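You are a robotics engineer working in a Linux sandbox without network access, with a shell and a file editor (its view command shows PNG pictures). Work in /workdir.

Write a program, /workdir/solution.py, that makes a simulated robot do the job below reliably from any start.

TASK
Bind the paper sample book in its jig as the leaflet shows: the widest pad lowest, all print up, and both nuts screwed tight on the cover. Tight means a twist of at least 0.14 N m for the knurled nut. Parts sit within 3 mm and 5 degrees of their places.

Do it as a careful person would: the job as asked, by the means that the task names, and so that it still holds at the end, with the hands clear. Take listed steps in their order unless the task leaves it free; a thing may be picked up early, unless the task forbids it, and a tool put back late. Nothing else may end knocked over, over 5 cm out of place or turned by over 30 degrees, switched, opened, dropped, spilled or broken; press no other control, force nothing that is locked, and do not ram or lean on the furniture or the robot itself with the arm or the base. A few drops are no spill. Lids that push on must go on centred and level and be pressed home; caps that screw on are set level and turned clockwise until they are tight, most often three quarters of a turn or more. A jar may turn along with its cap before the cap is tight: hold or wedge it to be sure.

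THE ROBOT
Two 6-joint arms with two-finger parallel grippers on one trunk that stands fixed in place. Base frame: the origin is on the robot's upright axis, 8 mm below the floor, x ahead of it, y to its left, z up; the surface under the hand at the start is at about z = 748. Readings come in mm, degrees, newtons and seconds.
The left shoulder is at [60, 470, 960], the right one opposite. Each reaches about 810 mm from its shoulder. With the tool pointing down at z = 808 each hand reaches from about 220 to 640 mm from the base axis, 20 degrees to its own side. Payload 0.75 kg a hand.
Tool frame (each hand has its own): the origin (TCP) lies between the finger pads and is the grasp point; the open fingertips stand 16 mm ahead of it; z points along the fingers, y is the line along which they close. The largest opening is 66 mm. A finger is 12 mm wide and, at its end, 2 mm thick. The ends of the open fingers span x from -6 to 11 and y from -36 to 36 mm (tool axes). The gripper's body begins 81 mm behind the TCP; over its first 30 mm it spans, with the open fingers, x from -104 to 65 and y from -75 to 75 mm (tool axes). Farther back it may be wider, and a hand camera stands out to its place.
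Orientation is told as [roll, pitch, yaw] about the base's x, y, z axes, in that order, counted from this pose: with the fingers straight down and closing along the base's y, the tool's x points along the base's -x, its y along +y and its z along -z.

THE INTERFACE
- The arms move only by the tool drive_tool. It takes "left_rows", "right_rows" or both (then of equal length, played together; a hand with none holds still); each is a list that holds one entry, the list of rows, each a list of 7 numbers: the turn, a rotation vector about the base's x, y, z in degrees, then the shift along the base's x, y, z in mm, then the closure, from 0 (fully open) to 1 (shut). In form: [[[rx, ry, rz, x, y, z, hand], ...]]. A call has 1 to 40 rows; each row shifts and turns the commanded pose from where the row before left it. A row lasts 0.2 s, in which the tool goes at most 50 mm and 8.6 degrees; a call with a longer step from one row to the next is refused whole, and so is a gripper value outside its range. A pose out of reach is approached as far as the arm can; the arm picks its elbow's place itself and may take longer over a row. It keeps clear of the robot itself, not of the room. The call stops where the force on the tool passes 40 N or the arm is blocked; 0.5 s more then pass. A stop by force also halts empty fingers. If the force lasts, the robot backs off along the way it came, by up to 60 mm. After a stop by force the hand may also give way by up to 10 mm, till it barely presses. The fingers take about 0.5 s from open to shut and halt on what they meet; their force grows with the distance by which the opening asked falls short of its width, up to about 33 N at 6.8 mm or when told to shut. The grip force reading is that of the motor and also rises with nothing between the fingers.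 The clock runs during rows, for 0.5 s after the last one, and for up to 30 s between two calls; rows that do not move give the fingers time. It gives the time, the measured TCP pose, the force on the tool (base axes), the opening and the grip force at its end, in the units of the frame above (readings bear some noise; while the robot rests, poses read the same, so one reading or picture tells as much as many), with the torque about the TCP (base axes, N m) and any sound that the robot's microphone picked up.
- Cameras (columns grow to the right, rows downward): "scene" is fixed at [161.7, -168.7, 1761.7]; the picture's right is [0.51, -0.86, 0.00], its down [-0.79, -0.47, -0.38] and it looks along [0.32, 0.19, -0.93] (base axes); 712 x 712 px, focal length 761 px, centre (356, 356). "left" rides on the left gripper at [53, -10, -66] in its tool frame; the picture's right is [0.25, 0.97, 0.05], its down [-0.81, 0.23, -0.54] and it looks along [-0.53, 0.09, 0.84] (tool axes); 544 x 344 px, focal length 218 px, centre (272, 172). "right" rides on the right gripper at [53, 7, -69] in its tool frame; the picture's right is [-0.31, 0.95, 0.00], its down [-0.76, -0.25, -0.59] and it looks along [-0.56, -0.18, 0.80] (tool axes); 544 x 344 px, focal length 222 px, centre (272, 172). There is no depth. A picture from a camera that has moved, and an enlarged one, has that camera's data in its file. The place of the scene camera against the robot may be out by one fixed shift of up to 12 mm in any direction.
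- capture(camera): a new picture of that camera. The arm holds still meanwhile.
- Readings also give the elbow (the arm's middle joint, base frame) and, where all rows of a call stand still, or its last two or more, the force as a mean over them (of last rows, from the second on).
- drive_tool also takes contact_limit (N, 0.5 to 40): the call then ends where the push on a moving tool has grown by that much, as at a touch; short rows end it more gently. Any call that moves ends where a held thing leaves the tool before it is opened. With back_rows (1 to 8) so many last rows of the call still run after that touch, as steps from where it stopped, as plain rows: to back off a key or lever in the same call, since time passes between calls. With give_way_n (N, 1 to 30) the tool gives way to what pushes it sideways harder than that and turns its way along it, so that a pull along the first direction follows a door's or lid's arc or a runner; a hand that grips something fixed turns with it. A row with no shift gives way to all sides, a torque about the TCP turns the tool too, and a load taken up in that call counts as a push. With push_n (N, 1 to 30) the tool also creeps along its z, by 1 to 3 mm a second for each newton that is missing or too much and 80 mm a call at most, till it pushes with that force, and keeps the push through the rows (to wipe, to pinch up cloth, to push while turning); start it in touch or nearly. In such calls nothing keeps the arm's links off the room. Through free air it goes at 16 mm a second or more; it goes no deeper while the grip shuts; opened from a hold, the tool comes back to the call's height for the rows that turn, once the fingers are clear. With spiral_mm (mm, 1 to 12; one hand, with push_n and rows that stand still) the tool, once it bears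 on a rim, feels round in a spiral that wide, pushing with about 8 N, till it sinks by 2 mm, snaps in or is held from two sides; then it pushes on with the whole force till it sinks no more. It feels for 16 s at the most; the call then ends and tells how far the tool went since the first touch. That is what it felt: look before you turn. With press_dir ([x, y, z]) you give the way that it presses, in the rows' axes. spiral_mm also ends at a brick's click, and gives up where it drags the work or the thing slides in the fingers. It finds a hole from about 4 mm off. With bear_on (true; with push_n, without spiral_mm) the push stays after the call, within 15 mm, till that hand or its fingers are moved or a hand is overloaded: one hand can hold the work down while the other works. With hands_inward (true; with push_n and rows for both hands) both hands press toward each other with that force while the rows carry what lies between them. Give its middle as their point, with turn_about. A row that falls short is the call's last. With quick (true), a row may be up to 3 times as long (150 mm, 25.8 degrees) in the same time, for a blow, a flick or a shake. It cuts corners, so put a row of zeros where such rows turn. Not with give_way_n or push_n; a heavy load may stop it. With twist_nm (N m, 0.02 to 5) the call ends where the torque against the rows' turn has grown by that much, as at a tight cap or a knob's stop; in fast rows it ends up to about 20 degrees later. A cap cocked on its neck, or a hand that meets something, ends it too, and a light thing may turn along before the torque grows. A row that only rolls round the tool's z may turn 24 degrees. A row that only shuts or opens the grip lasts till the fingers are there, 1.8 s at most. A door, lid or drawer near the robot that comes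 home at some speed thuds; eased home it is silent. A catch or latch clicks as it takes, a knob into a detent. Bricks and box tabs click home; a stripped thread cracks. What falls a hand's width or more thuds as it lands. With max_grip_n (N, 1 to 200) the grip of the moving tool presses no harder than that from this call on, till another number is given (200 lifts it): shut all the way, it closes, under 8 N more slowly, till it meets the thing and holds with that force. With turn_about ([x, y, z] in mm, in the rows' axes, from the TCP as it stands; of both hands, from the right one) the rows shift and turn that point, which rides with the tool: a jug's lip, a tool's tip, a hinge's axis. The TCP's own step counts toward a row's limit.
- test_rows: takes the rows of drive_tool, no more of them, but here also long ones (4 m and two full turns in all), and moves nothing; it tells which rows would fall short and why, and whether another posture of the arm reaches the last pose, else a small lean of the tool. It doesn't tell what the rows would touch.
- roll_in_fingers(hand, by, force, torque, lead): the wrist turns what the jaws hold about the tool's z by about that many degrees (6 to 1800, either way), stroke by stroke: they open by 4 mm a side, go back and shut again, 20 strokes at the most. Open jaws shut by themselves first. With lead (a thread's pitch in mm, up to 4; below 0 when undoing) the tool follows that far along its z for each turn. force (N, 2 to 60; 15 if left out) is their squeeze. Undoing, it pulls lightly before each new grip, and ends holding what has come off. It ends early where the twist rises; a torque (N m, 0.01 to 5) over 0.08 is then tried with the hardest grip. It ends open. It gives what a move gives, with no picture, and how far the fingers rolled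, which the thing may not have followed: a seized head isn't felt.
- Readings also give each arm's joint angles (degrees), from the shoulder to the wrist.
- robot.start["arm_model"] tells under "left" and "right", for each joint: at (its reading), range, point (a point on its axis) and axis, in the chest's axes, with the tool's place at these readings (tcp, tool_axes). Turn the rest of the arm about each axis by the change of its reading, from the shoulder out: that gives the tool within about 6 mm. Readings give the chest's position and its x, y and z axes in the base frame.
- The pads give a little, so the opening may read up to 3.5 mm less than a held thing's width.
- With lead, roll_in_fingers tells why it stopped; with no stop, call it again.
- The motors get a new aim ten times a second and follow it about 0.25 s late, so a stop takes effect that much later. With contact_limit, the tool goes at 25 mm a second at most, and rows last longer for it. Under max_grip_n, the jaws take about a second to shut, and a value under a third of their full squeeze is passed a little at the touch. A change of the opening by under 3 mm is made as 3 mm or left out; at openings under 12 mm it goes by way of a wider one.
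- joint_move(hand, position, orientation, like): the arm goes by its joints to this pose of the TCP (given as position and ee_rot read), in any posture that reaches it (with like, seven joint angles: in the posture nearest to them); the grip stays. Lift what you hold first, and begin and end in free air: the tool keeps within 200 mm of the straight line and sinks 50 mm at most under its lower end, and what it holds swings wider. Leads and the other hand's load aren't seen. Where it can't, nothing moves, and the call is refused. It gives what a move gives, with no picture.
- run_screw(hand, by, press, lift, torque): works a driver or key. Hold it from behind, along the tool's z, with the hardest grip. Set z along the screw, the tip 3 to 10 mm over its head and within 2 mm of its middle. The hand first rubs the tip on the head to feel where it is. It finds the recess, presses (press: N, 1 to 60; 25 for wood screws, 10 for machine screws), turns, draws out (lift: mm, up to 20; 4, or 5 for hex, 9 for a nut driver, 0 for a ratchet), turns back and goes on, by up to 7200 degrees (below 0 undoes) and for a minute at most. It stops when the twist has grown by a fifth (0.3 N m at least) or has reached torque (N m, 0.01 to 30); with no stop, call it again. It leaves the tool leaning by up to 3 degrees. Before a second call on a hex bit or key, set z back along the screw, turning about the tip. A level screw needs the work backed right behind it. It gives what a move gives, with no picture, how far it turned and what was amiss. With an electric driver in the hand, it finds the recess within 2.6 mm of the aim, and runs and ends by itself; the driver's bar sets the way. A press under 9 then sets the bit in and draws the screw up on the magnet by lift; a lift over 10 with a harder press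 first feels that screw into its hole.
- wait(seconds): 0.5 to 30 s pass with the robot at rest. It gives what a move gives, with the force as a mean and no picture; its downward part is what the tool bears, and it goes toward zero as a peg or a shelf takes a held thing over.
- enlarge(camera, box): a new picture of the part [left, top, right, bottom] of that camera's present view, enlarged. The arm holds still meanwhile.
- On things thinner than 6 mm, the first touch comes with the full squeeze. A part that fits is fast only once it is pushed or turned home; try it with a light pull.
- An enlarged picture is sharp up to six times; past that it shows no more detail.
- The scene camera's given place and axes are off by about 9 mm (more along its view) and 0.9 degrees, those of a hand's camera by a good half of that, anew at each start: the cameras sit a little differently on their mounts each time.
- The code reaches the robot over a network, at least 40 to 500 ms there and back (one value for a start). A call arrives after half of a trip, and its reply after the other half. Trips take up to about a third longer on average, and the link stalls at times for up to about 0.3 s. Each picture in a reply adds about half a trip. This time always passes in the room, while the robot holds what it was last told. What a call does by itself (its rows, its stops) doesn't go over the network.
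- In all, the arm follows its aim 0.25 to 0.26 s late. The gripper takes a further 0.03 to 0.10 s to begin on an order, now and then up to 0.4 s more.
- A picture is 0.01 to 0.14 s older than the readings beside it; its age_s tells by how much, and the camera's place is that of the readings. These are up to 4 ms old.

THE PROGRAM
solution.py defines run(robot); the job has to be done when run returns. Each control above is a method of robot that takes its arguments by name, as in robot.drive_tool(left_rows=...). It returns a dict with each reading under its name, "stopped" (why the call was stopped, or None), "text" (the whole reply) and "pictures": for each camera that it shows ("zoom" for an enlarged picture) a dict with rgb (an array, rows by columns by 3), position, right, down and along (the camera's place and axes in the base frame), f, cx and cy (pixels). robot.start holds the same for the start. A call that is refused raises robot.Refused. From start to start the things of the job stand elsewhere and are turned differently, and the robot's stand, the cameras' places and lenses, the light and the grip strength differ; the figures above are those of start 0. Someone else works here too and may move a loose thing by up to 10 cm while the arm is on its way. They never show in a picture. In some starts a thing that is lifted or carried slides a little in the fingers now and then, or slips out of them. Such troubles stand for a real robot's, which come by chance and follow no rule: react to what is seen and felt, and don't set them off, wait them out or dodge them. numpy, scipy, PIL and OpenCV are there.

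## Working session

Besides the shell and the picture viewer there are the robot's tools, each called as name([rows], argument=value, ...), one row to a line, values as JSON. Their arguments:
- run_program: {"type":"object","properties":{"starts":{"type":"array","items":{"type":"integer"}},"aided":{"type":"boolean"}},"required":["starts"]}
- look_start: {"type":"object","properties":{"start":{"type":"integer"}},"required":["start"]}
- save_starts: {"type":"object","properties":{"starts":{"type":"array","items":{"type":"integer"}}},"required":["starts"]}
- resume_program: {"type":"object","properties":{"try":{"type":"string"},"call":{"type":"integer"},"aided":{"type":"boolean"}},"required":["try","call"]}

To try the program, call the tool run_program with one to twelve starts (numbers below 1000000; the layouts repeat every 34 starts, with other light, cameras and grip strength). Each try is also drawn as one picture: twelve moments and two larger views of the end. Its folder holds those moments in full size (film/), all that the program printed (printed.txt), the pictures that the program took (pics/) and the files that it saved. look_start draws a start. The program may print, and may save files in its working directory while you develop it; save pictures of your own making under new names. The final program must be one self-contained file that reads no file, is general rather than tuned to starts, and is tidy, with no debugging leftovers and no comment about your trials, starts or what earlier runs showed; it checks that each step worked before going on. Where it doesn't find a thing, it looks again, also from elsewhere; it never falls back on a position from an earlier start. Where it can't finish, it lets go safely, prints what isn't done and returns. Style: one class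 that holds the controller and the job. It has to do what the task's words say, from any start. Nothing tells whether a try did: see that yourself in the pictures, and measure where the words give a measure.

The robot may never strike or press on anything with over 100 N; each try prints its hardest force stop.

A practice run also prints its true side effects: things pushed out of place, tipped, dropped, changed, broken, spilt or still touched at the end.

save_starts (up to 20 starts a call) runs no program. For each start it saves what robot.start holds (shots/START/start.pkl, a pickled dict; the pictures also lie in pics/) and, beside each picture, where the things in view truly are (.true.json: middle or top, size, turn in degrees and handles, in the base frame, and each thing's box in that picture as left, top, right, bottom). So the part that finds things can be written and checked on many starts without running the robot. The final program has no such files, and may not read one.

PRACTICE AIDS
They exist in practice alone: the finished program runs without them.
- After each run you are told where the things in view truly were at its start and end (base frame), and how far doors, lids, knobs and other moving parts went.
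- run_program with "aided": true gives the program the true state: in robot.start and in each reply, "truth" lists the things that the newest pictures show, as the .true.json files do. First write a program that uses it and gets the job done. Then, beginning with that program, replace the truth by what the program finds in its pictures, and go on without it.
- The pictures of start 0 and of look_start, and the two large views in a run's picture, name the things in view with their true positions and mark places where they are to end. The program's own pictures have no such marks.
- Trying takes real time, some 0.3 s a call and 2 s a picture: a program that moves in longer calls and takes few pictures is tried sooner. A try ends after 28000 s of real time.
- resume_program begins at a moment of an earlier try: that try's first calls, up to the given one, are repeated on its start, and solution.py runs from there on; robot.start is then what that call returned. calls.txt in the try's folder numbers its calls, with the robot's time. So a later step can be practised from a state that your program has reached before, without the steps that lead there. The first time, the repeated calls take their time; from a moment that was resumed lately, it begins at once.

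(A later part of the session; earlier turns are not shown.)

```bash
cd /workdir && cat src/f_pick.py
```

```text
    # ---- Finding and picking up ----

    def find(self, kind, near):
        """Measures the pose of a loose thing; of two nuts, the one nearer to a place."""
        for offset in (0.0, 40.0, None):
            places = [(score, place) for score, place in self.spot(kind, count=4) if score > FAINT[kind == "brass"]]
            for _, place in sorted(places, key=lambda found: norm(found[1][:3, 3] - near) / 3000 - min(found[0], 0.7)):
                found = self.inspect(kind, place)
                if found is not None:
                    return found
            if offset is not None:
                self.survey(offset)
        raise RuntimeError(f"the {NAMES[kind]} was not found")

    def inspect(self, kind, place):
        """Looks at a place from two sides; gives the thing's pose if it is there or close by."""
        arm = min(self.arms, key=lambda arm: norm(place[:3, 3] - arm.shoulder) + 60 * arm.parked)
        arm.closure = 0.0
        for _ in range(3):
            if not self.visit(arm, apply(place, self.outline(kind)), 250):
                return None
            self.chart(self.look(arm))
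            before, (here, around) = place, (self.spot(kind, place[:3, 3], reach)[0] for reach in (15, 130))
            score, place = around if here[0] < 0.7 * around[0] else here
            if score < FAINT[kind == "brass"]:
                return None
            if norm(place[:3, 3] - before[:3, 3]) > 30:
                continue
            points = apply(place @ pose(6 * Z), self.outline(kind))
            views = [self.look(arm, points, 16)]
            self.visit(arm, points, 190, unlike=views)
            views.append(self.look(arm, points, 24))
            found = self.measure(kind, place, [(view, self.camera(view)) for view in views])
            if found.share > 0.6:
                return found.pose
        return None

    def measure(self, kind, place, views):
        """Fits a thing that lies near a place, maybe raised or tilted, and either way round."""
        if kind == "brass":
            return self.measure_nut(place, views)
        starts = [place @ pose(Z * rise, Y * tilt) for rise, tilt in ((0, 0), (12, 0), (12, 10), (12, -10))]
        rough = max((self.fit(self.model(kind, holes=False), place @ pose(6 * Z), (10, 10, 10, 8, 8, 5), views,
                              (10, 7, 4, 2, 1), start) for start in starts), key=lambda found: found.hits)
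        return max((self.fit(self.model(kind), rough.pose @ turned(Z, yaw), (2,) * 6, views, (1.5, 1))
                    for yaw in (0, 180)), key=lambda found: found.hits)

    def measure_nut(self, place, views):
        """Fits a nut that stands near a place, on its hub or its head, or lies there on its side."""
        fits, middle = [], self.nut_middle()
        for _ in range(2):
            for tilt, yaw in [(0, 0), (180, 0), *product((NUT_LEAN, 90), range(0, 360, 20))]:
                rest, lying = self.resting(tilt), tilt % 180 > 0
                guess = place @ turned(Z, yaw) @ pose(-X * apply(rest, middle)[0]) @ rest
                found = self.fit(self.nut_edges, guess, (8, 8, 8, 20 if lying else 1, 1, 0.01), views, (8, 5, 3, 1.5, 1))
                if not lying or self.shows_flank(found.pose, views):
                    fits.append(found)
            best = max(fits, key=lambda found: found.share)
            place = pose((*apply(best.pose, middle)[:2], self.table))
        return best

    def shows_flank(self, nut, views):
        """Whether the views show the knurl's stripes on the near side of a nut's head, and brass where its hub is."""
        def near_side(view, camera, middle, radius):
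            ring = apply(inv(camera) @ nut, self.circle_edges(middle, radius * self.scale, 0, 72)[:, 0])
            ring = np.roll(ring, 10 - norm(ring, axis=1).argmin(), 0)[:21]
            return self.tint(self.sample(view.rgb, self.pixels(view, ring)))

        heads = np.array([near_side(*view, self.nut_middle(), SIZES["brass"][0] / 2) for view in views])
        hubs = np.array([near_side(*view, 1.5 * Z, NUT_HUB) for view in views])
        return np.median(np.abs(np.diff(heads[..., 2])), 1).max() > 0.1 and np.median(hubs[..., 1], 1).min() > 0.3

    @staticmethod
    def grasp(kind, yaw, lean, along):
        """The tool's pose in a thing's frame; a lean sends the wrist toward the tool's -x."""
        height = {"brass": 7.0, "dark": 0.5}.get(kind, 2.0) + abs(lean) / 15
        return turned(Z, yaw) @ pose((along, 0, height), X * 180) @ turned(Y, lean) @ pose(-FINGERTIP)

    def grasps(self, kind):
        """The ways to hold a thing, each with its own cost."""
        choices = product((0,), np.arange(-45, 46, 2.5), (0,)) if kind == "brass" else product(
            (0, 180), range(-35, 41, 5), range(-63, 64, 9))
        return [(((lean - 12) / 40) ** 2 + (along / 45) ** 2, self.grasp(kind, yaw, lean, along))
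                for yaw, lean, along in choices]

    def stance(self, arm, tool, opening=None):
        """The cost of coming down to a pose of the tool; with an opening, the fingers have to miss the book."""
        cost = self.strain(arm, tool)
        gap = min(self.clearance(apply(tool, BODY))) if cost < np.inf else 0
        if gap > 2 and opening is not None and norm((tool - self.jig)[:2, 3]) < 220:
            gap = min(gap, self.finger_gap(tool, opening))
        return max(cost, self.strain(arm, pose(50 * Z) @ tool)) + np.exp(1 - gap / 6) if gap > 2 else np.inf

    def misgiving(self, tool):
        """How often a pose like this one has failed."""
        return sum(norm(apply(tool - other, -HAND * Z)) < 25 for other in self.missed)

    def bareness(self, points, kind):
        """How bare of other things than this kind the table is at these points."""
        tints = self.sample(self.map, ((points[..., :2] - MAP_ORIGIN) / MAP_CELL)[..., ::-1], cv2.INTER_NEAREST)
        return np.maximum(self.likeness(tints, "table"), self.likeness(tints, kind) * (kind != "brass"))

    def effort(self, arm, kind, grasp, place, on_book=False):
        """The least cost of holding a thing at a place, and the pose of the thing for it."""
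        best, half = (np.inf, place), SIZES[kind][1] * self.scale / 2
        for yaw in range(0, 360, YAW_STEP if kind == "brass" else 360):
            thing = place @ turned(Z, yaw)
            if self.solve(arm, thing @ grasp)[2] < (SEAT_ELBOW if on_book else JOINT_LOW[2]):
                continue
            cost = self.stance(arm, thing @ grasp, None if on_book else 2 * half + 12)
            if cost < best[0] and not on_book:
                beside = grid((-8, 0, 8), np.outer((-1, 1), half + np.array([4, 8, 12])).ravel(), (0,)) + FINGERTIP
                cost += 4 * (1 - self.bareness(apply(thing @ grasp, beside), kind).mean())
            best = min(best, (cost + self.misgiving(thing @ grasp), thing), key=lambda choice: choice[0])
        return best

    def options(self, kind, place, on_book=False):
        return [Record(arm=arm, grasp=grasp, cost=own / 2 + cost, place=thing)
                for arm, (own, grasp) in product(self.arms, self.grasps(kind))
                for cost, thing in [self.effort(arm, kind, grasp, place, on_book)]]

    def by_the_book(self, points):
        """Whether points lie on the jig, or so close behind it that a hand would have to lean over the book."""
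        x, y, _ = apply(inv(self.jig), points).T / self.scale
        return (np.abs(x) < PLATE[0] / 2) & (-PLATE[1] / 2 < y) & (y < np.where(np.abs(x) < 95, 120, PLATE[1] / 2))

    def free_places(self, kind):
        """Costs and poses at which a thing can be laid down and taken anew, the barest first."""
        places, chance = [], np.random.default_rng(0)
        spans = (np.linspace(-half, half, 15) for half in np.array(SIZES[kind][:2]) * self.scale / 2 + 12)
        footprint, facing = grid(*spans, (0,)), to_vector(self.jig)[5]
        for x, y, yaw in product(range(240, 660, 20), range(-400, 401, 25), range(0, 360, 360 if kind == "brass" else 30)):
            place = pose((x, y, self.table), Z * (facing + yaw))
            points = apply(place, footprint)
            if self.by_the_book(points).any() or apply(inv(self.jig), points)[:, 1].min() < -TABLE_FRONT - 10:
                continue
            covered = np.mean(self.bareness(points, kind) < 0.3)
            if covered < (0.02 if kind == "brass" else 0.4) and self.back_gap(points).min() > 0:
                places.append((12 * covered + chance.random() / 2, place))
        return sorted(places, key=lambda choice: choice[0])

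    def plan(self, kind, place, seat):
        """A grasp that takes a thing to its seat, or else one and the place where it changes grip."""
        starts, ends = self.options(kind, place), self.options(kind, seat, True)
        start, end = min(zip(starts, ends), key=lambda pair: pair[0].cost + pair[1].cost)
        best = Record(cost=start.cost + end.cost, take=start, goal=end.place, direct=True)
        starts, ends = ([option for arm in self.arms for option in sorted(
            (option for option in options if option.arm is arm and option.cost < np.inf),
            key=lambda option: option.cost)[:20:3 if kind == "brass" else 1]] for options in (starts, ends))
        if not ends:
            raise RuntimeError(f"no hand can bring the {NAMES[kind]} to the posts")
        least = REGRASP_COST + sum(min((option.cost for option in options), default=np.inf) for options in (starts, ends))
        for own, stop in self.free_places(kind) if least < best.cost else ():
            if least + own + 0.2 > best.cost:
                break
            cost, start, goal = min(((option.cost + cost, option, goal) for option in starts
                                     for cost, goal in [self.effort(option.arm, kind, option.grasp, stop)]),
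                                    key=lambda choice: choice[0])
            cost += REGRASP_COST + own
            if cost < best.cost:
                cost += min(option.cost + self.effort(option.arm, kind, option.grasp, stop)[0] for option in ends)
            if cost < best.cost:
                best = Record(cost=cost, take=start, goal=goal, direct=False)
        return best

    def nut_middle(self):
        return Z * (SIZES["brass"][2] - NUT_HEAD / 2) * self.scale

    def resting(self, tilt):
        """The pose of a nut that lies on the origin with its axis tilted toward x."""
        radius, _, top = np.multiply(SIZES["brass"], (0.5, 0.5, 1))
        profile = np.array([(NUT_HUB, 0, 0), (radius, 0, top - NUT_HEAD), (radius, 0, top)]) * self.scale
        return pose(-Z * apply(turned(Y, tilt), profile)[:, 2].min(), Y * tilt)

    def plan_righting(self, nut):
        """A grasp of a toppled nut, and the pose nearest to upright in which that hand can lay it down."""
        tilt, heading = np.degrees([np.arccos(nut[2, 2]), np.arctan2(nut[1, 2], nut[0, 2])])
        middle = self.nut_middle()
        tip = np.maximum(apply(nut, middle) - 3 * Z, (-np.inf, -np.inf, self.table + 6))
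        choices = []
        for arm, yaw, lean, flip in product(self.arms, range(0, 360, 15) if tilt > 160 else (heading,),
                                            np.arange(-45, 48, 2.5), (0, 180)):
            place = pose(apply(nut, middle), Z * yaw) @ turned(Y, tilt) @ pose(-middle)
            tool = pose(tip, Z * yaw) @ turned(Y, lean) @ turned(Z, flip) @ turned(X, 180) @ pose(-FINGERTIP)
            left = tilt - lean - RELEASE_LEAN
            rest = max(left, 90 * np.ceil(max(left - 15, 0) / 90))
            cost = self.stance(arm, tool, SIZES["brass"][1] + 12) + rest / 15 + (lean / 60) ** 2 + self.misgiving(tool)
            choices.append(Record(cost=cost, arm=arm, place=place, grasp=inv(place) @ tool, rest=self.resting(rest)))
        return min(choices, key=lambda choice: choice.cost)

    def draw_nearer(self, kind, place):
        """Hooks the shut fingers behind a thing that lies too far out, near one end, and draws it in."""
        choices, half = [], np.array(SIZES[kind][:2]) * self.scale / 2
        for arm, end in product(self.arms, (-1, 1)):
            out = unit((place[:3, 3] - arm.shoulder) * (1, 1, 0))
            pull, after = pose(-DRAW * out), pose(-DRAW * out) @ place
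            hook = place[:3, 3] + out * (half[1] + 9)
            if kind != "brass":
                side = np.sign(out @ place[:3, 1])
                pull, pivot = pose(-DRAW * side * place[:3, 1] * (1, 1, 0)), pose(-X * end * half[0] / 2)
                hook = apply(place, (end * (half[0] - 20), side * (half[1] + 9), 0))
                after = place @ pivot @ turned(Z, -20 * side * end) @ inv(pivot)
            covered = 1 - self.bareness(apply(after, self.outline(kind)), kind).mean()
            own = min(5, *(option.cost for option in self.options(kind, after))) + 6 * covered if covered < 0.6 else np.inf
            for yaw, lean in product(range(0, 360, 15), range(-40, 41, 5)):
                tool = pose(hook) @ self.grasp(kind, yaw, lean, 0)
                choices.append((own + (lean / 40) ** 2 + self.stance(arm, tool, 0) + self.stance(arm, pull @ tool, 0),
                                arm, tool, pull))
        cost, arm, tool, pull = min(choices, key=lambda choice: choice[0])
        if cost == np.inf:
            raise RuntimeError(f"the {NAMES[kind]} cannot be reached")
        arm.closure = 1.0
        self.travel(arm, pose(45 * Z) @ tool, 60.0)
        self.line(arm, pose(22 * Z) @ tool)
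        self.lower(arm, tool, 5.0, TOUCH)
        for step in range(9):
            goal = pose(pull[:3, 3] * step / 9) @ tool
            self.nudge(arm, goal, pull[:3, 3] / 9 + Z * np.clip((goal - self.tool(arm))[2, 3] / 2, -1, 1))
        self.line(arm, pose(45 * Z - pull[:3, 3] / 9) @ self.tool(arm))

    def glance(self, arm, kind, place, doubt, reaches):
        """The pose of a thing as a hand sees it from close above, or None if it is not at this place."""
        view = self.look(arm, apply(place, self.outline(kind)), 24)
        found = self.fit(self.model(kind), place, np.multiply(self.freedom(kind), doubt), [(view, self.camera(view))], reaches)
        return found.pose if found.share > 0.5 else None

    def grip(self, kind, take):
        """Shuts the fingers on a thing; tells whether it is between them."""
        arm, place, grasp = take.arm, take.place, take.grasp
        width = SIZES[kind][1] * self.scale
        arm.closure = 0.0
        self.travel(arm, pose(50 * Z) @ place @ grasp, 60.0)
        for height, opening, reaches in ((50, FULL_OPENING, (7, 4, 2, 1)), (22, width + 12, (3, 1.5, 0.9))):
            arm.closure = max(0.0, 1 - opening / FULL_OPENING)
            self.line(arm, pose(height * Z) @ place @ grasp)
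            place = self.glance(arm, kind, place, (4, 4, 1, 1, 1, 2), reaches)
            if place is None:
                return False
        if self.lower(arm, place @ grasp, 5.0, 8.0) < -2:
            self.line(arm, pose(7 * Z) @ place @ grasp)
            self.lower(arm, pose(0.5 * Z) @ place @ grasp, 2.0, 8.0)
        self.relax(arm)
        self.spread(arm, 0)
        arm.held = Record(kind=kind, pose=inv(self.tool(arm)) @ place)
        arm.held.pose[1, 3] = 0
        if not self.holds(arm):
            self.missed.append(place @ grasp)
            self.let_go(arm)
        return arm.held is not None

    def pick(self, kind, take):
        """Takes a thing up; tells whether it is in the hand."""
        arm = take.arm
        if not self.grip(kind, take):
            return False
        start = self.tool(arm)
        self.line(arm, pose(40 * Z) @ start)
        if self.holds(arm) and self.measure_held(arm):
            self.wipe(kind, take.place)
            return True
        if self.holds(arm):
            self.missed.append(start)
            self.line(arm, pose(3 * Z) @ start)
        self.let_go(arm)
        return False

    @staticmethod
    def freedom(kind):
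        """A nut's turn about its own axis does not show."""
        return (1, 1, 1, 1, 1, 0.001 if kind == "brass" else 1)

    def holds(self, arm, kind=None):
        """Whether the fingers stand as far apart as the thing is wide, less what their pads give."""
        return abs(arm.opening + 1.1 - SIZES[kind or arm.held.kind][1] * self.scale) < 3

    def measure_held(self, arm, slack=0.0):
        """Measures how the thing sits in the fingers, ignoring a change within the slack; tells whether that worked."""
        held = arm.held
        view, finest = self.look(arm, apply(self.tool(arm) @ held.pose, self.outline(held.kind)), 24), 0.5
        if held.kind == "brass":
            view, finest = self.unmasked(view), 1.0
        doubt = np.multiply(self.freedom(held.kind), (5, 1, 3, 3, 5, 1))
        found = max((self.fit(self.model(held.kind), held.pose, doubt, [(view, arm.mount @ arm.mount_error)], reaches)
                     for reaches in ((2, 1, finest), (10, 6, 3, 1.5, 1, finest))), key=lambda found: found.hits)
        if found.share > 0.45 and norm(to_vector(inv(held.pose) @ found.pose) / (1, 1, 1, 3, 3, 3)) > slack:
            held.pose = found.pose
        return found.share > 0.45

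    def let_go(self, arm):
        self.relax(arm)
        self.spread(arm, SIZES[arm.held.kind][1] * self.scale + 12)
        arm.held = None
        self.line(arm, pose(45 * Z) @ self.tool(arm))

    def lay_down(self, arm, place):
        """Lays the held thing down, unless something stops the hand well short of that; tells which."""
        if self.travel(arm, pose(30 * Z) @ place @ inv(arm.held.pose), CARRY_HEIGHT):
            self.measure_held(arm)
        goal = place @ inv(arm.held.pose)
        if self.holds(arm) and self.lower(arm, goal, 5.0) > (7 if arm.held.kind == "brass" else 20):
            self.missed.append(goal)
            self.line(arm, pose(40 * Z) @ self.tool(arm))
            return False
        self.let_go(arm)
        return True

    def set_aside(self, arm, rest=np.eye(4)):
        """Lays the held thing down, resting like this, where it is easy to take anew; gives its pose as seen."""
        kind, grasp = arm.held.kind, rest @ inv(arm.held.pose)
        for _ in range(3):
            choices = [(own + cost + min(self.stance(arm, place @ turned(Z, 180) @ grasp), 2), place)
                       for own, stop in self.free_places(kind)[:250]
                       for cost, place in [self.effort(arm, kind, grasp, stop)]]
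            cost, place = min(choices, key=lambda choice: choice[0], default=(np.inf, None))
            if cost < np.inf and self.lay_down(arm, place @ rest):
                return self.inspect(kind, place)
        raise RuntimeError(f"there is no place for the {NAMES[kind]}")

    def fetch(self, kind, seat, place=None):
        """Gets a thing into a hand that can bring it to its seat; gives that arm and the seat's pose for it."""
        for _ in range(14):
            place = self.find(kind, seat[:3, 3]) if place is None else place
            toppled = kind == "brass" and place[2, 2] < 0.95
            plan = self.plan_righting(place) if toppled else self.plan(kind, place, seat)
            if plan.cost > (25 if toppled else 8):
                self.draw_nearer(kind, place)
                place = self.inspect(kind, place)
            elif not self.pick(kind, plan if toppled else plan.take):
                place = self.inspect(kind, place)
            elif toppled:
                place = self.set_aside(plan.arm, plan.rest)
            elif plan.direct:
                return plan.take.arm, plan.goal
            elif self.lay_down(plan.take.arm, plan.goal):
                place = self.inspect(kind, plan.goal)
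            else:
                place = self.set_aside(plan.take.arm)
        raise RuntimeError(f"the {NAMES[kind]} could not be picked up")

    def clear_nuts(self):
        """Moves away the nuts that the growing stack would put out of reach."""
        for score, place in self.spot("brass", apply(self.jig, 100 * Y), 100, count=3):
            behind = apply(inv(self.jig), place[:3, 3])[1] > PLATE[1] * self.scale / 2
            if score > FAINT[True] and behind and self.by_the_book(place[:3, 3]):
                place = self.inspect("brass", place)
                if place is not None and self.by_the_book(place[:3, 3]):
                    self.set_aside(self.fetch("brass", self.jig @ pose(90 * Z), place)[0])

    def wipe(self, kind, place):
        """Takes a thing off the map."""
        local = np.abs((self.cells - place[:2, 3]) @ place[:2, :2])
        self.map[(local < np.array(SIZES[kind][:2]) / 2 + 8).all(2) & (self.likeness(self.map, "wood") < 0.5)] = 0
```

```bash
cd /workdir && cat src/g_bind.py
```

```text
    # ---- Binding ----

    def seat(self, kind, post=0.0):
        """Where a part belongs on the stack, or a nut on its post."""
        return self.jig @ pose(np.array([post, POST_Y, self.stack]) * self.scale - self.holes(kind).mean(0))

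    def lookout(self, arm, start, tips):
        """A pose close to this one from which the camera sees the posts' tips past the fingers and their load."""
        view, lens = self.look(arm), inv(arm.mount @ arm.mount_error)
        self.blank(view, view.free, apply(lens @ arm.held.pose, self.outline(arm.held.kind)))
        window = cv2.distanceTransform(view.free, cv2.DIST_L2, 3)

        def cost(tool):
            seen = np.minimum(self.sample(window, self.pixels(view, apply(lens @ inv(tool), tips))) / 15, 1)
            cramped = min(self.clearance(apply(tool, BODY))) < 12
            return norm(tool - start) / 100 + self.strain(arm, tool) / 2 - 2 * np.mean(seen ** 2) + 9 * cramped

        sideways = range(-60, 61, 12)
        return min((pose(shift) @ start for shift in grid(sideways, sideways, (24, 45, 70))), key=cost)

    def spot_post(self, view, tip):
        """How far beside this place a view shows a post's chamfered tip, or None if it does not."""
        camera, radius = self.camera(view), POST_RADIUS * self.scale
        eye, neck = camera[:3, 3] - tip, -Z * CHAMFER * self.scale
        ring, across = self.circle_edges(neck, radius, 0.25, 24), unit(np.cross(Z, eye))
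        edges = np.vstack([self.circle_edges(0 * Z, radius + neck[2], 0.25, 24), ring[ring[:, 0, :2] @ eye[:2] < 0]]
                          + [edge(radius * out + neck, radius * out - 7 * Z, -0.25 * out, 6) for out in (-across, across)])
        shifts = grid(*[np.arange(-3.5, 3.55, 0.1)] * 2, (0,))
        inner, outer = (self.sample(view.rgb, self.pixels(view, apply(inv(camera), tip + shifts[:, None] + points)))
                        for points in (edges[:, 2], 2 * edges[:, 0] - edges[:, 2]))
        score = np.log(4 + norm(inner - outer, axis=2)).mean(1)
        best = shifts[score.argmax()]
        rival = score[norm(shifts - best, axis=1) > 0.7].max()
        return best[:2] if score.max() > max(np.median(score) + 0.95, rival + 0.2) else None

    def sight_posts(self, arm, seat):
        """Corrects a seat by where the hand that holds the thing for it sees the posts."""
        above = seat @ pose(Z * (POST_TOP - self.stack) * self.scale)
        tips = apply(above, self.holes(arm.held.kind))
        self.travel(arm, self.lookout(arm, above @ inv(arm.held.pose), tips), CARRY_HEIGHT)
        slopes, shifts = [np.diag([0.05, 0.05, 0.3, 0.3])], [np.zeros(4)]
        for tip in tips:
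            view = self.look(arm, tip[None], 28)
            shift, ray = self.spot_post(view, tip), tip - self.camera(view)[:3, 3]
            if shift is not None:
                slopes.append(np.c_[np.eye(3, 2), -ray / ray[2], np.radians(np.cross(Z, tip - seat[:3, 3]))][:2])
                shifts.append(shift)
        *shift, yaw = np.linalg.lstsq(np.vstack(slopes), np.concatenate(shifts), rcond=None)[0]
        return pose(shift) @ seat @ turned(Z, yaw)

    def view_book(self, arm, points):
        """Looks at these points of the book from two sides."""
        arm.closure, views = 0.0, []
        for _ in range(2):
            self.visit(arm, apply(self.jig @ pose(15 * Z), self.outline("wood")), 215, unlike=views)
            self.sight_jig(self.look(arm, apply(self.jig, self.outline("wood"))), self.jig, (3, 1.5, 1), 0.6)
            views.append(self.look(arm, points, 8))
        return [(view, self.camera(view)) for view in views]

    def grip_serves(self, arm, seat, slack=0.0):
        """Whether the hand still holds its thing, which may have slid, so that it can bring it to a seat."""
        if not self.holds(arm):
            return False
        self.measure_held(arm, slack)
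        return self.strain(arm, seat @ inv(arm.held.pose)) < np.inf

    def touch_cover(self, arm, seat):
        """Corrects the height of a nut's seat by touching the cover with the held nut; None if it cannot."""
        beside = pose(-24 * self.jig[:3, 0] * np.sign((inv(self.jig) @ seat)[0, 3])) @ seat
        self.travel(arm, pose(30 * Z) @ beside @ inv(arm.held.pose), CARRY_HEIGHT)
        if not self.grip_serves(arm, beside):
            return None
        self.line(arm, pose(14 * Z) @ beside @ inv(arm.held.pose))
        self.lower(arm, pose(-6 * Z) @ beside @ inv(arm.held.pose), press=TOUCH)
        seat = pose(Z * self.hole_height(arm, seat)) @ seat if self.grip_serves(arm, seat, NUT_SLACK) else None
        self.line(arm, pose(28 * Z) @ self.tool(arm))
        return seat

    def hole_offsets(self, arm, seat):
        """How far the held thing's holes are from their places in a seat."""
        holes = self.holes(arm.held.kind)
        return apply(inv(seat) @ self.tool(arm) @ arm.held.pose, holes) - holes

    def hole_height(self, arm, seat):
        return self.hole_offsets(arm, seat)[:, 2].max()

    def threaded(self, arm, seat):
        """Whether the posts are in the held thing's holes."""
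        depth = (POST_TOP - self.stack) * self.scale - self.hole_height(arm, seat)
        return (self.holds(arm) and depth > (1.3 if arm.held.kind == "brass" else 3.5)
                and norm(self.hole_offsets(arm, seat)[:, :2], axis=1).max() < 6)

    @staticmethod
    def scatter(tries):
        """Aims that spiral outward from try to try."""
        return pose(apply(turned(Z, 137.5 * tries), X * 0.3 * np.sqrt(tries)))

    def thread(self, arm, seat):
        """Puts the held thing over the posts, and a part down onto the stack; tells whether that worked."""
        held, tips = arm.held, (POST_TOP - self.stack) * self.scale
        nut = held.kind == "brass"
        for tries in range(12):
            if tries % 3 == 0:
                aim = self.touch_cover(arm, seat) if nut else seat
                if aim is None:
                    return False
                aim = self.sight_posts(arm, aim)
            self.line(arm, pose(Z * (tips + 24)) @ aim @ inv(held.pose))
            if not self.grip_serves(arm, aim, NUT_SLACK * nut):
                return False
            goal = pose(Z * tips) @ aim @ self.scatter(tries) @ inv(held.pose)
            self.line(arm, pose(15 * Z) @ goal)
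            self.lower(arm, pose(4 * Z) @ goal)
            for _ in range(4):
                if norm((self.tool(arm) - goal)[:2, 3]) > 0.9:
                    self.nudge(arm, goal, 0 * Z)
            self.lower(arm, pose(-6 * Z) @ goal, press=TOUCH)
            self.measure_held(arm, NUT_SLACK * nut)
            if not nut:
                self.slide_down(arm, aim)
            elif not self.threaded(arm, aim):  # Turning backward helps a nut on, and keeps the thread from catching it.
                self.follow(arm, [self.solve(arm, self.tool(arm) @ held.pose @ turned(Z, 8) @ inv(held.pose))], 1.0)
            if self.threaded(arm, aim):
                return True
            if nut:
                self.line(arm, self.tool(arm) @ held.pose @ pose(4 * Z, 16 * Z) @ inv(held.pose))
            self.line(arm, pose(22 * Z) @ self.tool(arm))
        return False

    def slide_down(self, arm, seat):
        """Takes the held part down the posts, level and easing it past where it sticks, till it or a finger lands."""
        misses, blocked, enough = 0, False, 1.8 if arm.held.kind == "dark" else 3.5
        for _ in range(30):
            fingers = apply(inv(seat) @ self.tool(arm), FINGER)[:, 2].min()
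            if min(self.hole_height(arm, seat), fingers + 2) < min(enough + misses / 5, 3.5) or not self.threaded(arm, seat):
                return
            misses += blocked
            goal = seat @ self.scatter(misses) @ inv(arm.held.pose)
            height = (self.tool(arm) - goal)[2, 3]
            if blocked:
                self.line(arm, pose(Z * (height + 5)) @ goal)
            blocked = self.lower(arm, pose(Z * max(height - 7, -1)) @ goal) > 0.5 or height < 0
            self.measure_held(arm)

    def put_on(self, kind, post=0.0):
        """Puts a thing over the posts; gives its pose as seen afterwards."""
        place = None
        for _ in range(7):
            arm, seat = self.fetch(kind, self.seat(kind, post), place)
            if self.thread(arm, seat) or not self.holds(arm):
                self.let_go(arm)
                found, place = self.check_seat(arm, kind, post), None
                if found is not None:
                    return found
            else:
                self.missed.append(seat @ inv(arm.held.pose))
                place = self.set_aside(arm)
        raise RuntimeError(f"the {NAMES[kind]} does not go onto the posts")

    def check_seat(self, arm, kind, post=0.0):
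        """The pose of a thing that lies or hangs on the posts, or None if it is not there."""
        seat, holes, tips = self.seat(kind, post), self.holes(kind), (POST_TOP - self.stack) * self.scale
        guesses = [seat @ pose(Z * rise) for rise in np.arange(3 * (kind == "brass"), tips - 4, 6)]
        views = self.view_book(arm, np.vstack([apply(guess, self.outline(kind)) for guess in guesses]))
        found = max((self.fit(self.model(kind), guess, np.multiply(self.freedom(kind), (2, 2, 4, 3, 3, 2)), views, (5, 3, 2, 1))
                     for guess in guesses), key=lambda found: found.hits)
        offsets = apply(inv(seat) @ found.pose, holes) - holes - Z * tips / 2
        on_posts = (np.abs(offsets) < (3.5, 3.5, tips / 2 + 2)).all() and found.pose[2, 2] > 0.97
        return found.pose if on_posts and found.share > 0.5 else None

    def add(self, kind):
        """Puts a pad or the cover on the stack, gripping it anew as long as it hangs on the posts."""
        found = None
        for _ in range(8):
            found = self.put_on(kind) if found is None else found
            seat = self.seat(kind)
            if apply(inv(seat) @ found, self.holes(kind))[:, 2].max() < (2 if kind == "dark" else 3.2):
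                self.stack += SIZES[kind][2]
                return
            take = min(self.options(kind, found, True), key=lambda option: option.cost)
            if self.grip(kind, take):
                self.slide_down(take.arm, seat)
                self.let_go(take.arm)
            found = self.check_seat(take.arm, kind)
        raise RuntimeError(f"the {NAMES[kind]} does not go down the posts")

    # ---- Screwing ----

    def longest_stroke(self, seat):
        """The arm that can turn a nut farthest in one grip, and its grasps in the nut's seat, clockwise."""
        choices = []
        for arm, lean in product(self.arms, range(0, 41, 5)):
            grasp = self.grasp("brass", 0, -lean, 0)
            hold = np.array([turned(Z, -yaw) @ grasp for yaw in range(0, 720, YAW_STEP)])
            easy = [self.strain(arm, tool) < 1 and self.solve(arm, tool)[2] > STEADY_ELBOW
                    and min(self.clearance(apply(tool, BODY))) > 15 for tool in seat @ pose(10 * Z) @ hold]
            choices += [(len(hold[run]) * YAW_STEP - 2.5 * lean, arm, hold[run])
                        for run in ndimage.find_objects(ndimage.label(easy)[0]) if len(hold[run]) >= 10]
        if not choices:
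            raise RuntimeError("a post cannot be reached")
        return max(choices, key=lambda choice: choice[0])[1:]

    def straddle(self, arm, nut, grasp):
        """Sets the open fingers on both sides of a nut on its post; gives its pose as seen, or None."""
        arm.closure = 1 - (SIZES["brass"][1] * self.scale + 14) / FULL_OPENING
        for _ in range(4):
            self.travel(arm, pose(24 * Z) @ nut @ grasp)
            seen = self.glance(arm, "brass", nut, (3, 3, 0.2, 0.05, 0.05, 1), (5, 3, 1.5, 1))
            if seen is not None:
                tool = seen @ grasp
                self.line(arm, pose(13 * Z) @ tool)
                if -4 < self.lower(arm, pose(0.5 * Z) @ tool, 3.5) < 1 and norm((self.tool(arm) - tool)[:2, 3]) < 2.2:
                    return seen
        return None

    def turn_nut(self, arm, nut, hold, step, limit=np.inf, clamp=False):
        """Grips a nut and turns it through these grasps, so many at a time; gives the twists.

        It ends early where the twist passes the limit or the fingers slide off their place.
        With clamp, the fingertips bear on the cover and press the stack together meanwhile.
        """
        nut = self.straddle(arm, nut, hold[0])
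        if nut is None:
            return []
        closure, twists, shift = arm.closure, [], np.zeros(3)
        if clamp:
            self.spread(arm, SIZES["brass"][1] * self.scale + 5)
            self.lower(arm, pose(-12 * Z) @ nut @ hold[0], press=TOUCH)
        self.spread(arm, 0)
        held = inv(self.tool(arm)) @ nut
        held[1, 3] = 0
        tools = nut @ hold[1:] @ inv(held @ hold[0])
        for part in np.split(tools, range(step, len(tools), step)) if self.holds(arm, "brass") else ():
            free = self.follow(arm, [self.solve(arm, pose(shift) @ tool) for tool in part], PRESS)
            twists.append(-arm.torque / part[-1][2, 2])
            drift = (self.tool(arm) - part[-1]) @ held[:, 3]
            shift[:2] -= drift[:2] / 2
            if not (free and twists[-1] < limit and norm(drift[:2]) < 3.5 and -4 < drift[2] < 2
                    and self.holds(arm, "brass")):
                break
        arm.closure = closure
        self.follow(arm, [arm.joints], PRESS / 4)
        return twists

    def tighten(self, nut, readings):
        """Runs a nut down in long strokes and tries it in short ones, till so many readings show it to be tight."""
        twists, firm = [], 0
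        for _ in range(14):
            place = self.seat("brass", nut.post)
            place[:3, 3], height = nut.pose[:3, 3], nut.pose[2, 3] - place[2, 3]
            if firm >= readings and height < 1.5:
                return place
            for _ in range(5):
                if max(twists, default=0) > SEATING_TWIST:
                    twists = self.turn_nut(nut.arm, place, nut.short, 1)
                    firm += np.sum(twists > np.median(nut.idle) + FIRM_TWIST) * (height < 1.5)
                else:
                    step = 5 if height > 1.3 else 3
                    twists = self.turn_nut(nut.arm, place, nut.long, step, SEATING_TWIST)
                    nut.idle += twists
                    down = np.clip(height, 0, PITCH * min(len(twists) * step, len(nut.long)) * YAW_STEP / 360)
                    place, height = pose(-Z * down) @ place, height - down
                if not twists or firm >= readings:
                    break
            self.line(nut.arm, pose(40 * Z) @ self.tool(nut.arm))
            nut.pose = self.check_seat(nut.arm, "brass", nut.post)
            if nut.pose is None:
                raise RuntimeError("a nut is no longer in its place")
        raise RuntimeError("a nut does not get tight")

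    def fasten(self, post):
        """Sets a nut on a post and screws it down, at last against the clamped stack."""
        nut = Record(post=post, pose=self.put_on("brass", post), idle=[])
        nut.arm, nut.long = self.longest_stroke(self.seat("brass", post))
        nut.short = nut.long[min(len(nut.long) // 2 - 1, len(nut.long) - 10):][:10]
        place = self.tighten(nut, 2)
        for _ in range(3):
            self.turn_nut(nut.arm, place, nut.short, 1, clamp=True)
        self.line(nut.arm, pose(45 * Z) @ self.tool(nut.arm))
        self.nuts.append(nut)

    def try_nuts(self):
        """Tightening one nut may ease the other, so both are tried at the end."""
        for nut in reversed(self.nuts):
            self.tighten(nut, FIRM_READINGS)
```

```bash
cd /workdir && cat exp/plans.py && cat src/dev.txt | head -150 && cat summ.py
```

```text
from lay import *
import time
for s in [int(a) for a in sys.argv[1:]] or range(34):
    b,P=lay(s)
    if not b: continue
    out=[]; t=time.time()
    for k,place in P:
        b.stack=4+10*list(SIZES).index(k) if k!='brass' else 48
        try: p=b.plan(k,place,b.seat(k,-55*(k=='brass'))); out+=['%s %s %.1f%s'%(k[:2],p.take.arm.name[0],p.cost,'' if p.direct else '*')]*int(p.cost>3.3)
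        except ZeroDivisionError as e: out.append(k+' FAIL %s starts %d'%(to_vector(place)[[0,1,5]],sum(o.cost<np.inf for o in b.options(k,place))))
    print(s,'%.0fs'%(time.time()-t),' | '.join(sorted(out)))


# ======== practice only ========
import pickle, time, traceback
from PIL import Image
np.set_printoptions(precision=2,suppress=True,linewidth=220)
REC=[]; LOG=[None]
def strip(r): return {**r,'pictures':{c:{k:v for k,v in p.items() if k!='rgb'} for c,p in r['pictures'].items()}}
def log(*a): print(*a,file=LOG[0],flush=True)
class Spy:
    def __init__(s,robot):
        s.r=robot; s.start=robot.start; s.Refused=robot.Refused; s.n=0; s.truth={}; s.last=robot.start; s.note(robot.start)
    def note(s,r):
        for t in r.get('truth') or []:
            s.truth[(t['name'],t['size'][1]) if t['name']!='knurled nut' else (t['name'],round(t['centre'][0]/30),round(t['centre'][1]/30))]=t
    def __getattr__(s,n):
        def f(**k):
            r=getattr(s.r,n)(**k); s.n+=1; s.note(r); REC.append((n,k,strip(r)))
            if 'left_position' in r:
                s.last=r
                x=[l for l in r['text'].split('\n') if l and not l.startswith(('left_','right_','chest','clock','left joints','right joints','stops so far','stopped in'))]
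                if x or r['stopped']: log('   !!',s.n,n,r['stopped'],x)
            return r
        return f
def P(b,*a): log('[%d %.0fs]'%(b.robot.n,b.robot.last['clock']),*a)
_fit=BookBinder.fit; NF=[0]
def overlay(b,model,place,views,name,reach,colour=None):
    ims=[]
    for v,c in views:
        im=cv2.resize((v.rgb*np.where(v.free>0,1,.7)[...,None]+np.where(v.free>0,0,40)[...,None]*np.array([1,0,0])).astype(np.uint8),None,fx=2,fy=2,interpolation=cv2.INTER_CUBIC); L=inv(c)@place
        for S in filter(len,model(inv(L)[:3,3])):
            m=b.match_edges(v,L,S,reach,colour)
            for Q,col in((b.pixels(v,apply(L,S[:,3])),(255,0,255)),(b.pixels(v,apply(L,S[:,0])),(255,0,0)),(m[m[:,7]>0,3:5],(0,255,0))):
                for p in Q:
                    if np.abs(p).max()<3000: cv2.circle(im,(int((p[0]*2+.5)*16),int((p[1]*2+.5)*16)),22,col,-1,cv2.LINE_AA,4)
        ims.append(im)
    Image.fromarray(np.hstack(ims)).save(name,quality=88)
def fit(b,model,guess,doubt,views,reaches,start=None,colour=None):
    r=_fit(b,model,guess,doubt,views,reaches,start,colour); NF[0]+=1
    who=[f.name for f in traceback.extract_stack(limit=5)[:-1] if f.name not in('<genexpr>','g','glance')][-1]
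    if who=='attempt' and doubt[3]>1 and r.share<.7: return r
    kind='brass' if getattr(model,'__name__','')=='nut_edges' else None
    if kind and (who!='straddle' or r.share<.65): pickle.dump(dict(kind=kind,who=who,posts=getattr(model,'keywords',None),scale=b.scale,stack=b.stack,guess=guess,doubt=doubt,reaches=reaches,start=start,result=r.pose,truth=b.robot.truth,
        views=[(dict(rgb=v.rgb.astype(np.uint8),free=v.free,focal=v.focal,centre=v.centre),c) for v,c in views]),open('d%04d_%s.pkl'%(b.robot.n,who),'wb'))
    if who not in QUIET or r.share<.65:
        overlay(b,model,r.pose,views,'f%04d_%d_%s.jpg'%(b.robot.n,NF[0],who),reaches[-1],colour)
        P(b,'  fit',NF[0],who,'share %.2f hits %d'%(r.share,r.hits),'moved',to_vector(inv(guess)@r.pose))
    return r
QUIET={'sight_jig','find_fingers','straddle'}
BookBinder.fit=fit
def savemap(b,name):
    M=inv(np.array([[1,.5,1/3],[-1,.5,1/3],[0,-1,1/3]])); im=np.exp((np.where(b.map>8,-9,b.map)+[-.13,-.22,4.75])@M)-6; im[b.map[...,0]>8]=(255,0,255)
    im=np.ascontiguousarray(np.clip(im,0,255).astype(np.uint8)); im=cv2.resize(im,None,fx=2,fy=2)
    px=lambda Q:(((Q[:,:2]-MAP_ORIGIN)/MAP_CELL*2+.5)[:,::-1]).astype(np.int32)
    if b.leaflet: cv2.polylines(im,[px(apply(b.leaflet.pose,[[-b.leaflet.width/2,0,0],[b.leaflet.width/2,0,0]]))],False,(255,255,255),2)
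    for k in SIZES:
        f=b.spot(k,count=4 if k=='brass' else 2); log('   ',k,[(round(float(s),2),T[:2,3].round().tolist()) for s,T in f])
        for s,T in f[:2 if k=='brass' else 1]: cv2.polylines(im,[px(apply(T,np.array([[-1,-1,0],[1,-1,0],[1,1,0],[-1,1,0]])*SIZES[k]*b.scale/2))],True,(255,0,0),1)
    Image.fromarray(im[::-1,::-1]).save(name)
_survey=BookBinder.survey
def survey(b,*a,**k):
    _survey(b,*a,**k); P(b,'survey; leaflet',to_vector(b.leaflet.pose),b.leaflet.width); savemap(b,'map%04d.png'%b.robot.n)
BookBinder.survey=survey
def report(b):
    P(b,'jig',to_vector(b.jig),'len %.2f table %.1f'%(b.scale*160,b.table))
    for a in b.arms:
        E=[]
        for s in b.sightings:
            if s.arm is a:
                T=s.jig.copy(); T[:3,3]*=b.scale/s.scale; E.append(to_vector(inv(b.jig)@b.camera(s)@T))
        log('   ',a.name,len(E),'off',a.offsets,'base',to_vector(a.base),'mount',to_vector(inv(a.finger_fit)@a.mount_error),'rms',np.sqrt(np.mean(np.square(E),0)) if E else '')
def dump(b):
    pickle.dump({k:v for k,v in b.__dict__.items() if k!='robot'},open('state%04d.pkl'%b.robot.n,'wb'))
def restore(b,f):
    b.__dict__.update(pickle.load(open(f,'rb')))
    for a in b.arms:
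        if not hasattr(a,'doubt'): a.doubt=np.diag(COMMAND_DOUBT**2)*4
def run(robot):
    LOG[0]=open('log.txt','w'); REC.append(('start',{},robot.start))
    t=time.process_time()
    if 'RESUME' in globals():
        b=BookBinder.__new__(BookBinder); b.robot=Spy(robot); b.robot.n=RESUME[1]; b.robot.last={'clock':0}
        restore(b,'/workdir/runs/%s/state%04d.pkl'%RESUME)
    else: b=BookBinder(Spy(robot))
    try: main(b)
    except Exception as e: traceback.print_exc(file=LOG[0]); print('EXC',repr(e))
    pickle.dump(REC,open('rec.pkl','wb'))
    P(b,'end cpu %.0f'%(time.process_time()-t))
def safe(f,*a,**k):
    try: f(*a,**k)
    except Exception as e: log('HookError',repr(e))
def trace(name,before=None,after=None):
    f=getattr(BookBinder,name)
    def g(b,*a,**k):
        if before: safe(before,b,*a,**k)
        r=f(b,*a,**k)
        if after: safe(after,b,r,*a,**k)
        return r
    setattr(BookBinder,name,g)
SEAT=[None]
def gdesc(G): return 'lean %.0f e %.0f flip %d'%(np.degrees(np.arcsin(G[2,0])),apply(G,FINGERTIP)[0],G[0,0]<0)
trace('plan',after=lambda b,r,kind,place,seat:P(b,'PLAN',kind,to_vector(place),r.take.arm.name,gdesc(r.take.grasp),'cost %.2f'%r.cost,'direct' if r.direct else to_vector(r.goal)))
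trace('pick',after=lambda b,r,kind,take:P(b,'PICK',kind,r,take.arm.opening,to_vector(take.grasp@take.arm.held.pose) if r else ''))
trace('thread',before=lambda b,arm,seat:SEAT.__setitem__(0,seat),after=lambda b,r,arm,seat:P(b,'ENGAGED',r))
trace('sight_posts',after=lambda b,r,arm,seat:(SEAT.__setitem__(0,r),P(b,'POSTS',to_vector(inv(seat)@r))))
trace('touch_cover',before=lambda b,arm,seat:SEAT.__setitem__(0,None),after=lambda b,r,arm,seat:r is None or P(b,'TOUCH %.1f'%(r-seat)[2,3]))
trace('slide_down',after=lambda b,r,arm,seat:P(b,'SLID %.1f'%b.hole_height(arm,seat)))
def _sp(b,r,view,tip):
    P(b,'POST',r)
    im=np.clip(view.rgb,0,255).astype(np.uint8).copy()
    for p in b.pixels(view,apply(inv(b.camera(view)),b.circle_edges(tip+(0 if r is None else np.r_[r,0]),1.5*b.scale,0,10)[:,0])): cv2.circle(im,(int(np.clip(p[0],-99,999)*16),int(np.clip(p[1],-99,999)*16)),14,(255,0,0),-1,cv2.LINE_AA,4)
    Image.fromarray(im).save('f%04d_post%s.jpg'%(b.robot.n,'_none'*(r is None)))
trace('spot_post',after=_sp)
trace('let_go',before=lambda b,arm:SEAT.__setitem__(0,None))
def _drv(b,r,arm,*a,**k):
    if SEAT[0] is not None and arm.held:
        H=apply(inv(SEAT[0])@b.tool(arm)@arm.held.pose,b.holes(arm.held.kind))-b.holes(arm.held.kind)-Z*(POST_TOP-b.stack)*b.scale
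        P(b,'     holes',H.ravel(),'lag2 %.2f Fz %.1f'%((arm.joints-arm.command)[1],b.robot.last[arm.name+'_force'][2]),'lower' if 'nudge' in [f.name for f in traceback.extract_stack(limit=6)] else 'follow')
trace('drive',after=_drv)

def nuts(b): return [(t['centre'],t['yaw']) for t in b.robot.last.get('truth') or [] if t['name']=='knurled nut']
NUT=[None,[]]
def _drv2(b,r,arm,*a,**k):
    who=[f.name for f in traceback.extract_stack(limit=6)]
    if 'turn_nut' in who and (who[2]=='follow' or who[2]=='spread' and not len(a[0])) and 'line' not in who and 'cross' not in who and 'straddle' not in who and 'lower' not in who:
        T=NUT[0]; c=apply(T[0],FINGERTIP); e=apply(b.tool(arm),FINGERTIP)-c
        NUT[1].append('[%.1f %.1f %.1f F%.0f T%.2f]'%(*e,arm.force,arm.torque))
trace('drive',after=_drv2)
def _t0(b,arm,nut,hold,*a,**k): NUT[:]=nut@hold,[]
trace('straddle',after=lambda b,r,arm,nut,grasp:(NUT[1].append('seen %s'%(None if r is None else (r-nut)[:3,3].round(1))),r is None or NUT.__setitem__(0,[r@grasp])))
trace('turn_nut',before=_t0,after=lambda b,r,arm,nut,tools,step,*a,**k:P(b,'TURN',arm.name[0]+'C'*len(k),'lean %.0f n %d step %d'%(np.degrees(np.arccos(-tools[0][2,2]*.999999)),len(tools),step),'T',*['%.0f'%(100*t) for t in r],'|',*NUT[1]))
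trace('draw_nearer',after=lambda b,r,kind,place:P(b,'DRAWN',kind))
trace('check_seat',after=lambda b,r,arm,kind,post=0.:P(b,'SEAT',kind,None if r is None else to_vector(inv(b.seat(kind,post))@r)))
trace('prepare',after=lambda b,r:(report(b),dump(b)))
trace('add',after=lambda b,r,k:(P(b,'ADDED',k),dump(b)))
trace('fasten',after=lambda b,r,k:(P(b,'FASTENED',k),dump(b)))
trace('tighten',before=lambda b,nut,n:P(b,'TIGHTEN',nut.post,n),after=lambda b,r,nut,n:P(b,'TIGHT idle %.3f'%np.median(nut.idle)))
trace('withdraw',before=lambda b:(P(b,'WITHDRAW'),dump(b)))
trace('set_aside',before=lambda b,arm,*a:(SEAT.__setitem__(0,None),P(b,'ASIDE',arm.held.kind)))
trace('slide_down',before=lambda b,arm,seat:P(b,'SLIDING'))
trace('plan_righting',after=lambda b,r,nut:P(b,'FLIP','tilt %.0f'%np.degrees(np.arccos(nut[2,2])),nut[:3,3],r.arm.name,'lean %.0f rest %.0f cost %.1f'%(np.degrees(np.arccos(-(r.place@r.grasp)[2,2]*.99999)),np.degrees(np.arccos(r.rest[2,2]*.99999)),r.cost)))
trace('inspect',after=lambda b,r,kind,place:kind!='brass' or P(b,'NUT',None if r is None else (apply(r,Z*7*b.scale),'tilt %.0f'%np.degrees(np.arccos(r[2,2]*.99999))),[(t['centre'],t.get('tilt')) for t in REC[-1][2].get('truth') or [] if t['name']=='knurled nut']))
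"""summ.py NNN : one line of events per run"""
import sys,glob,re
for d in sorted(glob.glob('/workdir/runs/%s_*'%sys.argv[1]),key=lambda d:int(d.split('start')[1])):
    try: L=open(d+'/log.txt').read().split('\n')
    except OSError: print(d,'no log'); continue
    o=[]; n0=0; turns=0; bad=0; pk=[]
    for l in L:
        m=re.match(r'\[(\d+) (\d+)s\] +(\w+)(.*)',l)
        if '!!' in l: o.append('!!'+l.split()[1])
        if 'Error' in l: o.append(l[:60])
        if not m: continue
        n,w,r=int(m[1]),m[3],m[4].split()
        if w=='PLAN': o.append('| '+r[0][:2]+' '+re.search(r'(left|right) lean (\S+)',l).expand(r'\1')[0]+re.search(r'lean (\S+)',l)[1]+('' if 'direct' in l else '*'))
        if w=='PICK':
            n0=n
            if r[1]=='False': o.append('MISS@%d'%n)
        if w=='SLIDING' or w=='ENGAGED' and n>n0: o.append('e%d'%(n-n0)); n0=n
        if w=='ENGAGED' and r[0]!='True': o.append('LOST@%d'%n)
        if w in('ASIDE','FLIP','TAMP','RESEAT'): o.append('%s@%d'%(w,n))
        if w=='DRAWN': o.append('DRAWN@%d'%n)
        if w=='SLID': o.append('s%d'%(n-n0)); n0=n
        if w=='SEAT' and r[1]=='None': o.append('NOSEAT@%d'%n)
        if w=='survey' and len(o): o.append('SURVEY@%d'%n)
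        if w=='TURN':
            turns+=1; T=[int(x) for x in l.split(' T ')[1].split('|')[0].split()] if ' T ' in l else []; bad+=not T; pk+=T
        if w=='FASTENED': o.append('t%d/%d pk%d OK'%(turns,bad,sorted(pk)[-3])); turns=bad=0; pk=[]
    print(d.split('start')[1],*o,*(['t%d/%d'%(turns,bad)] if turns else []),L[-2][:14])
```

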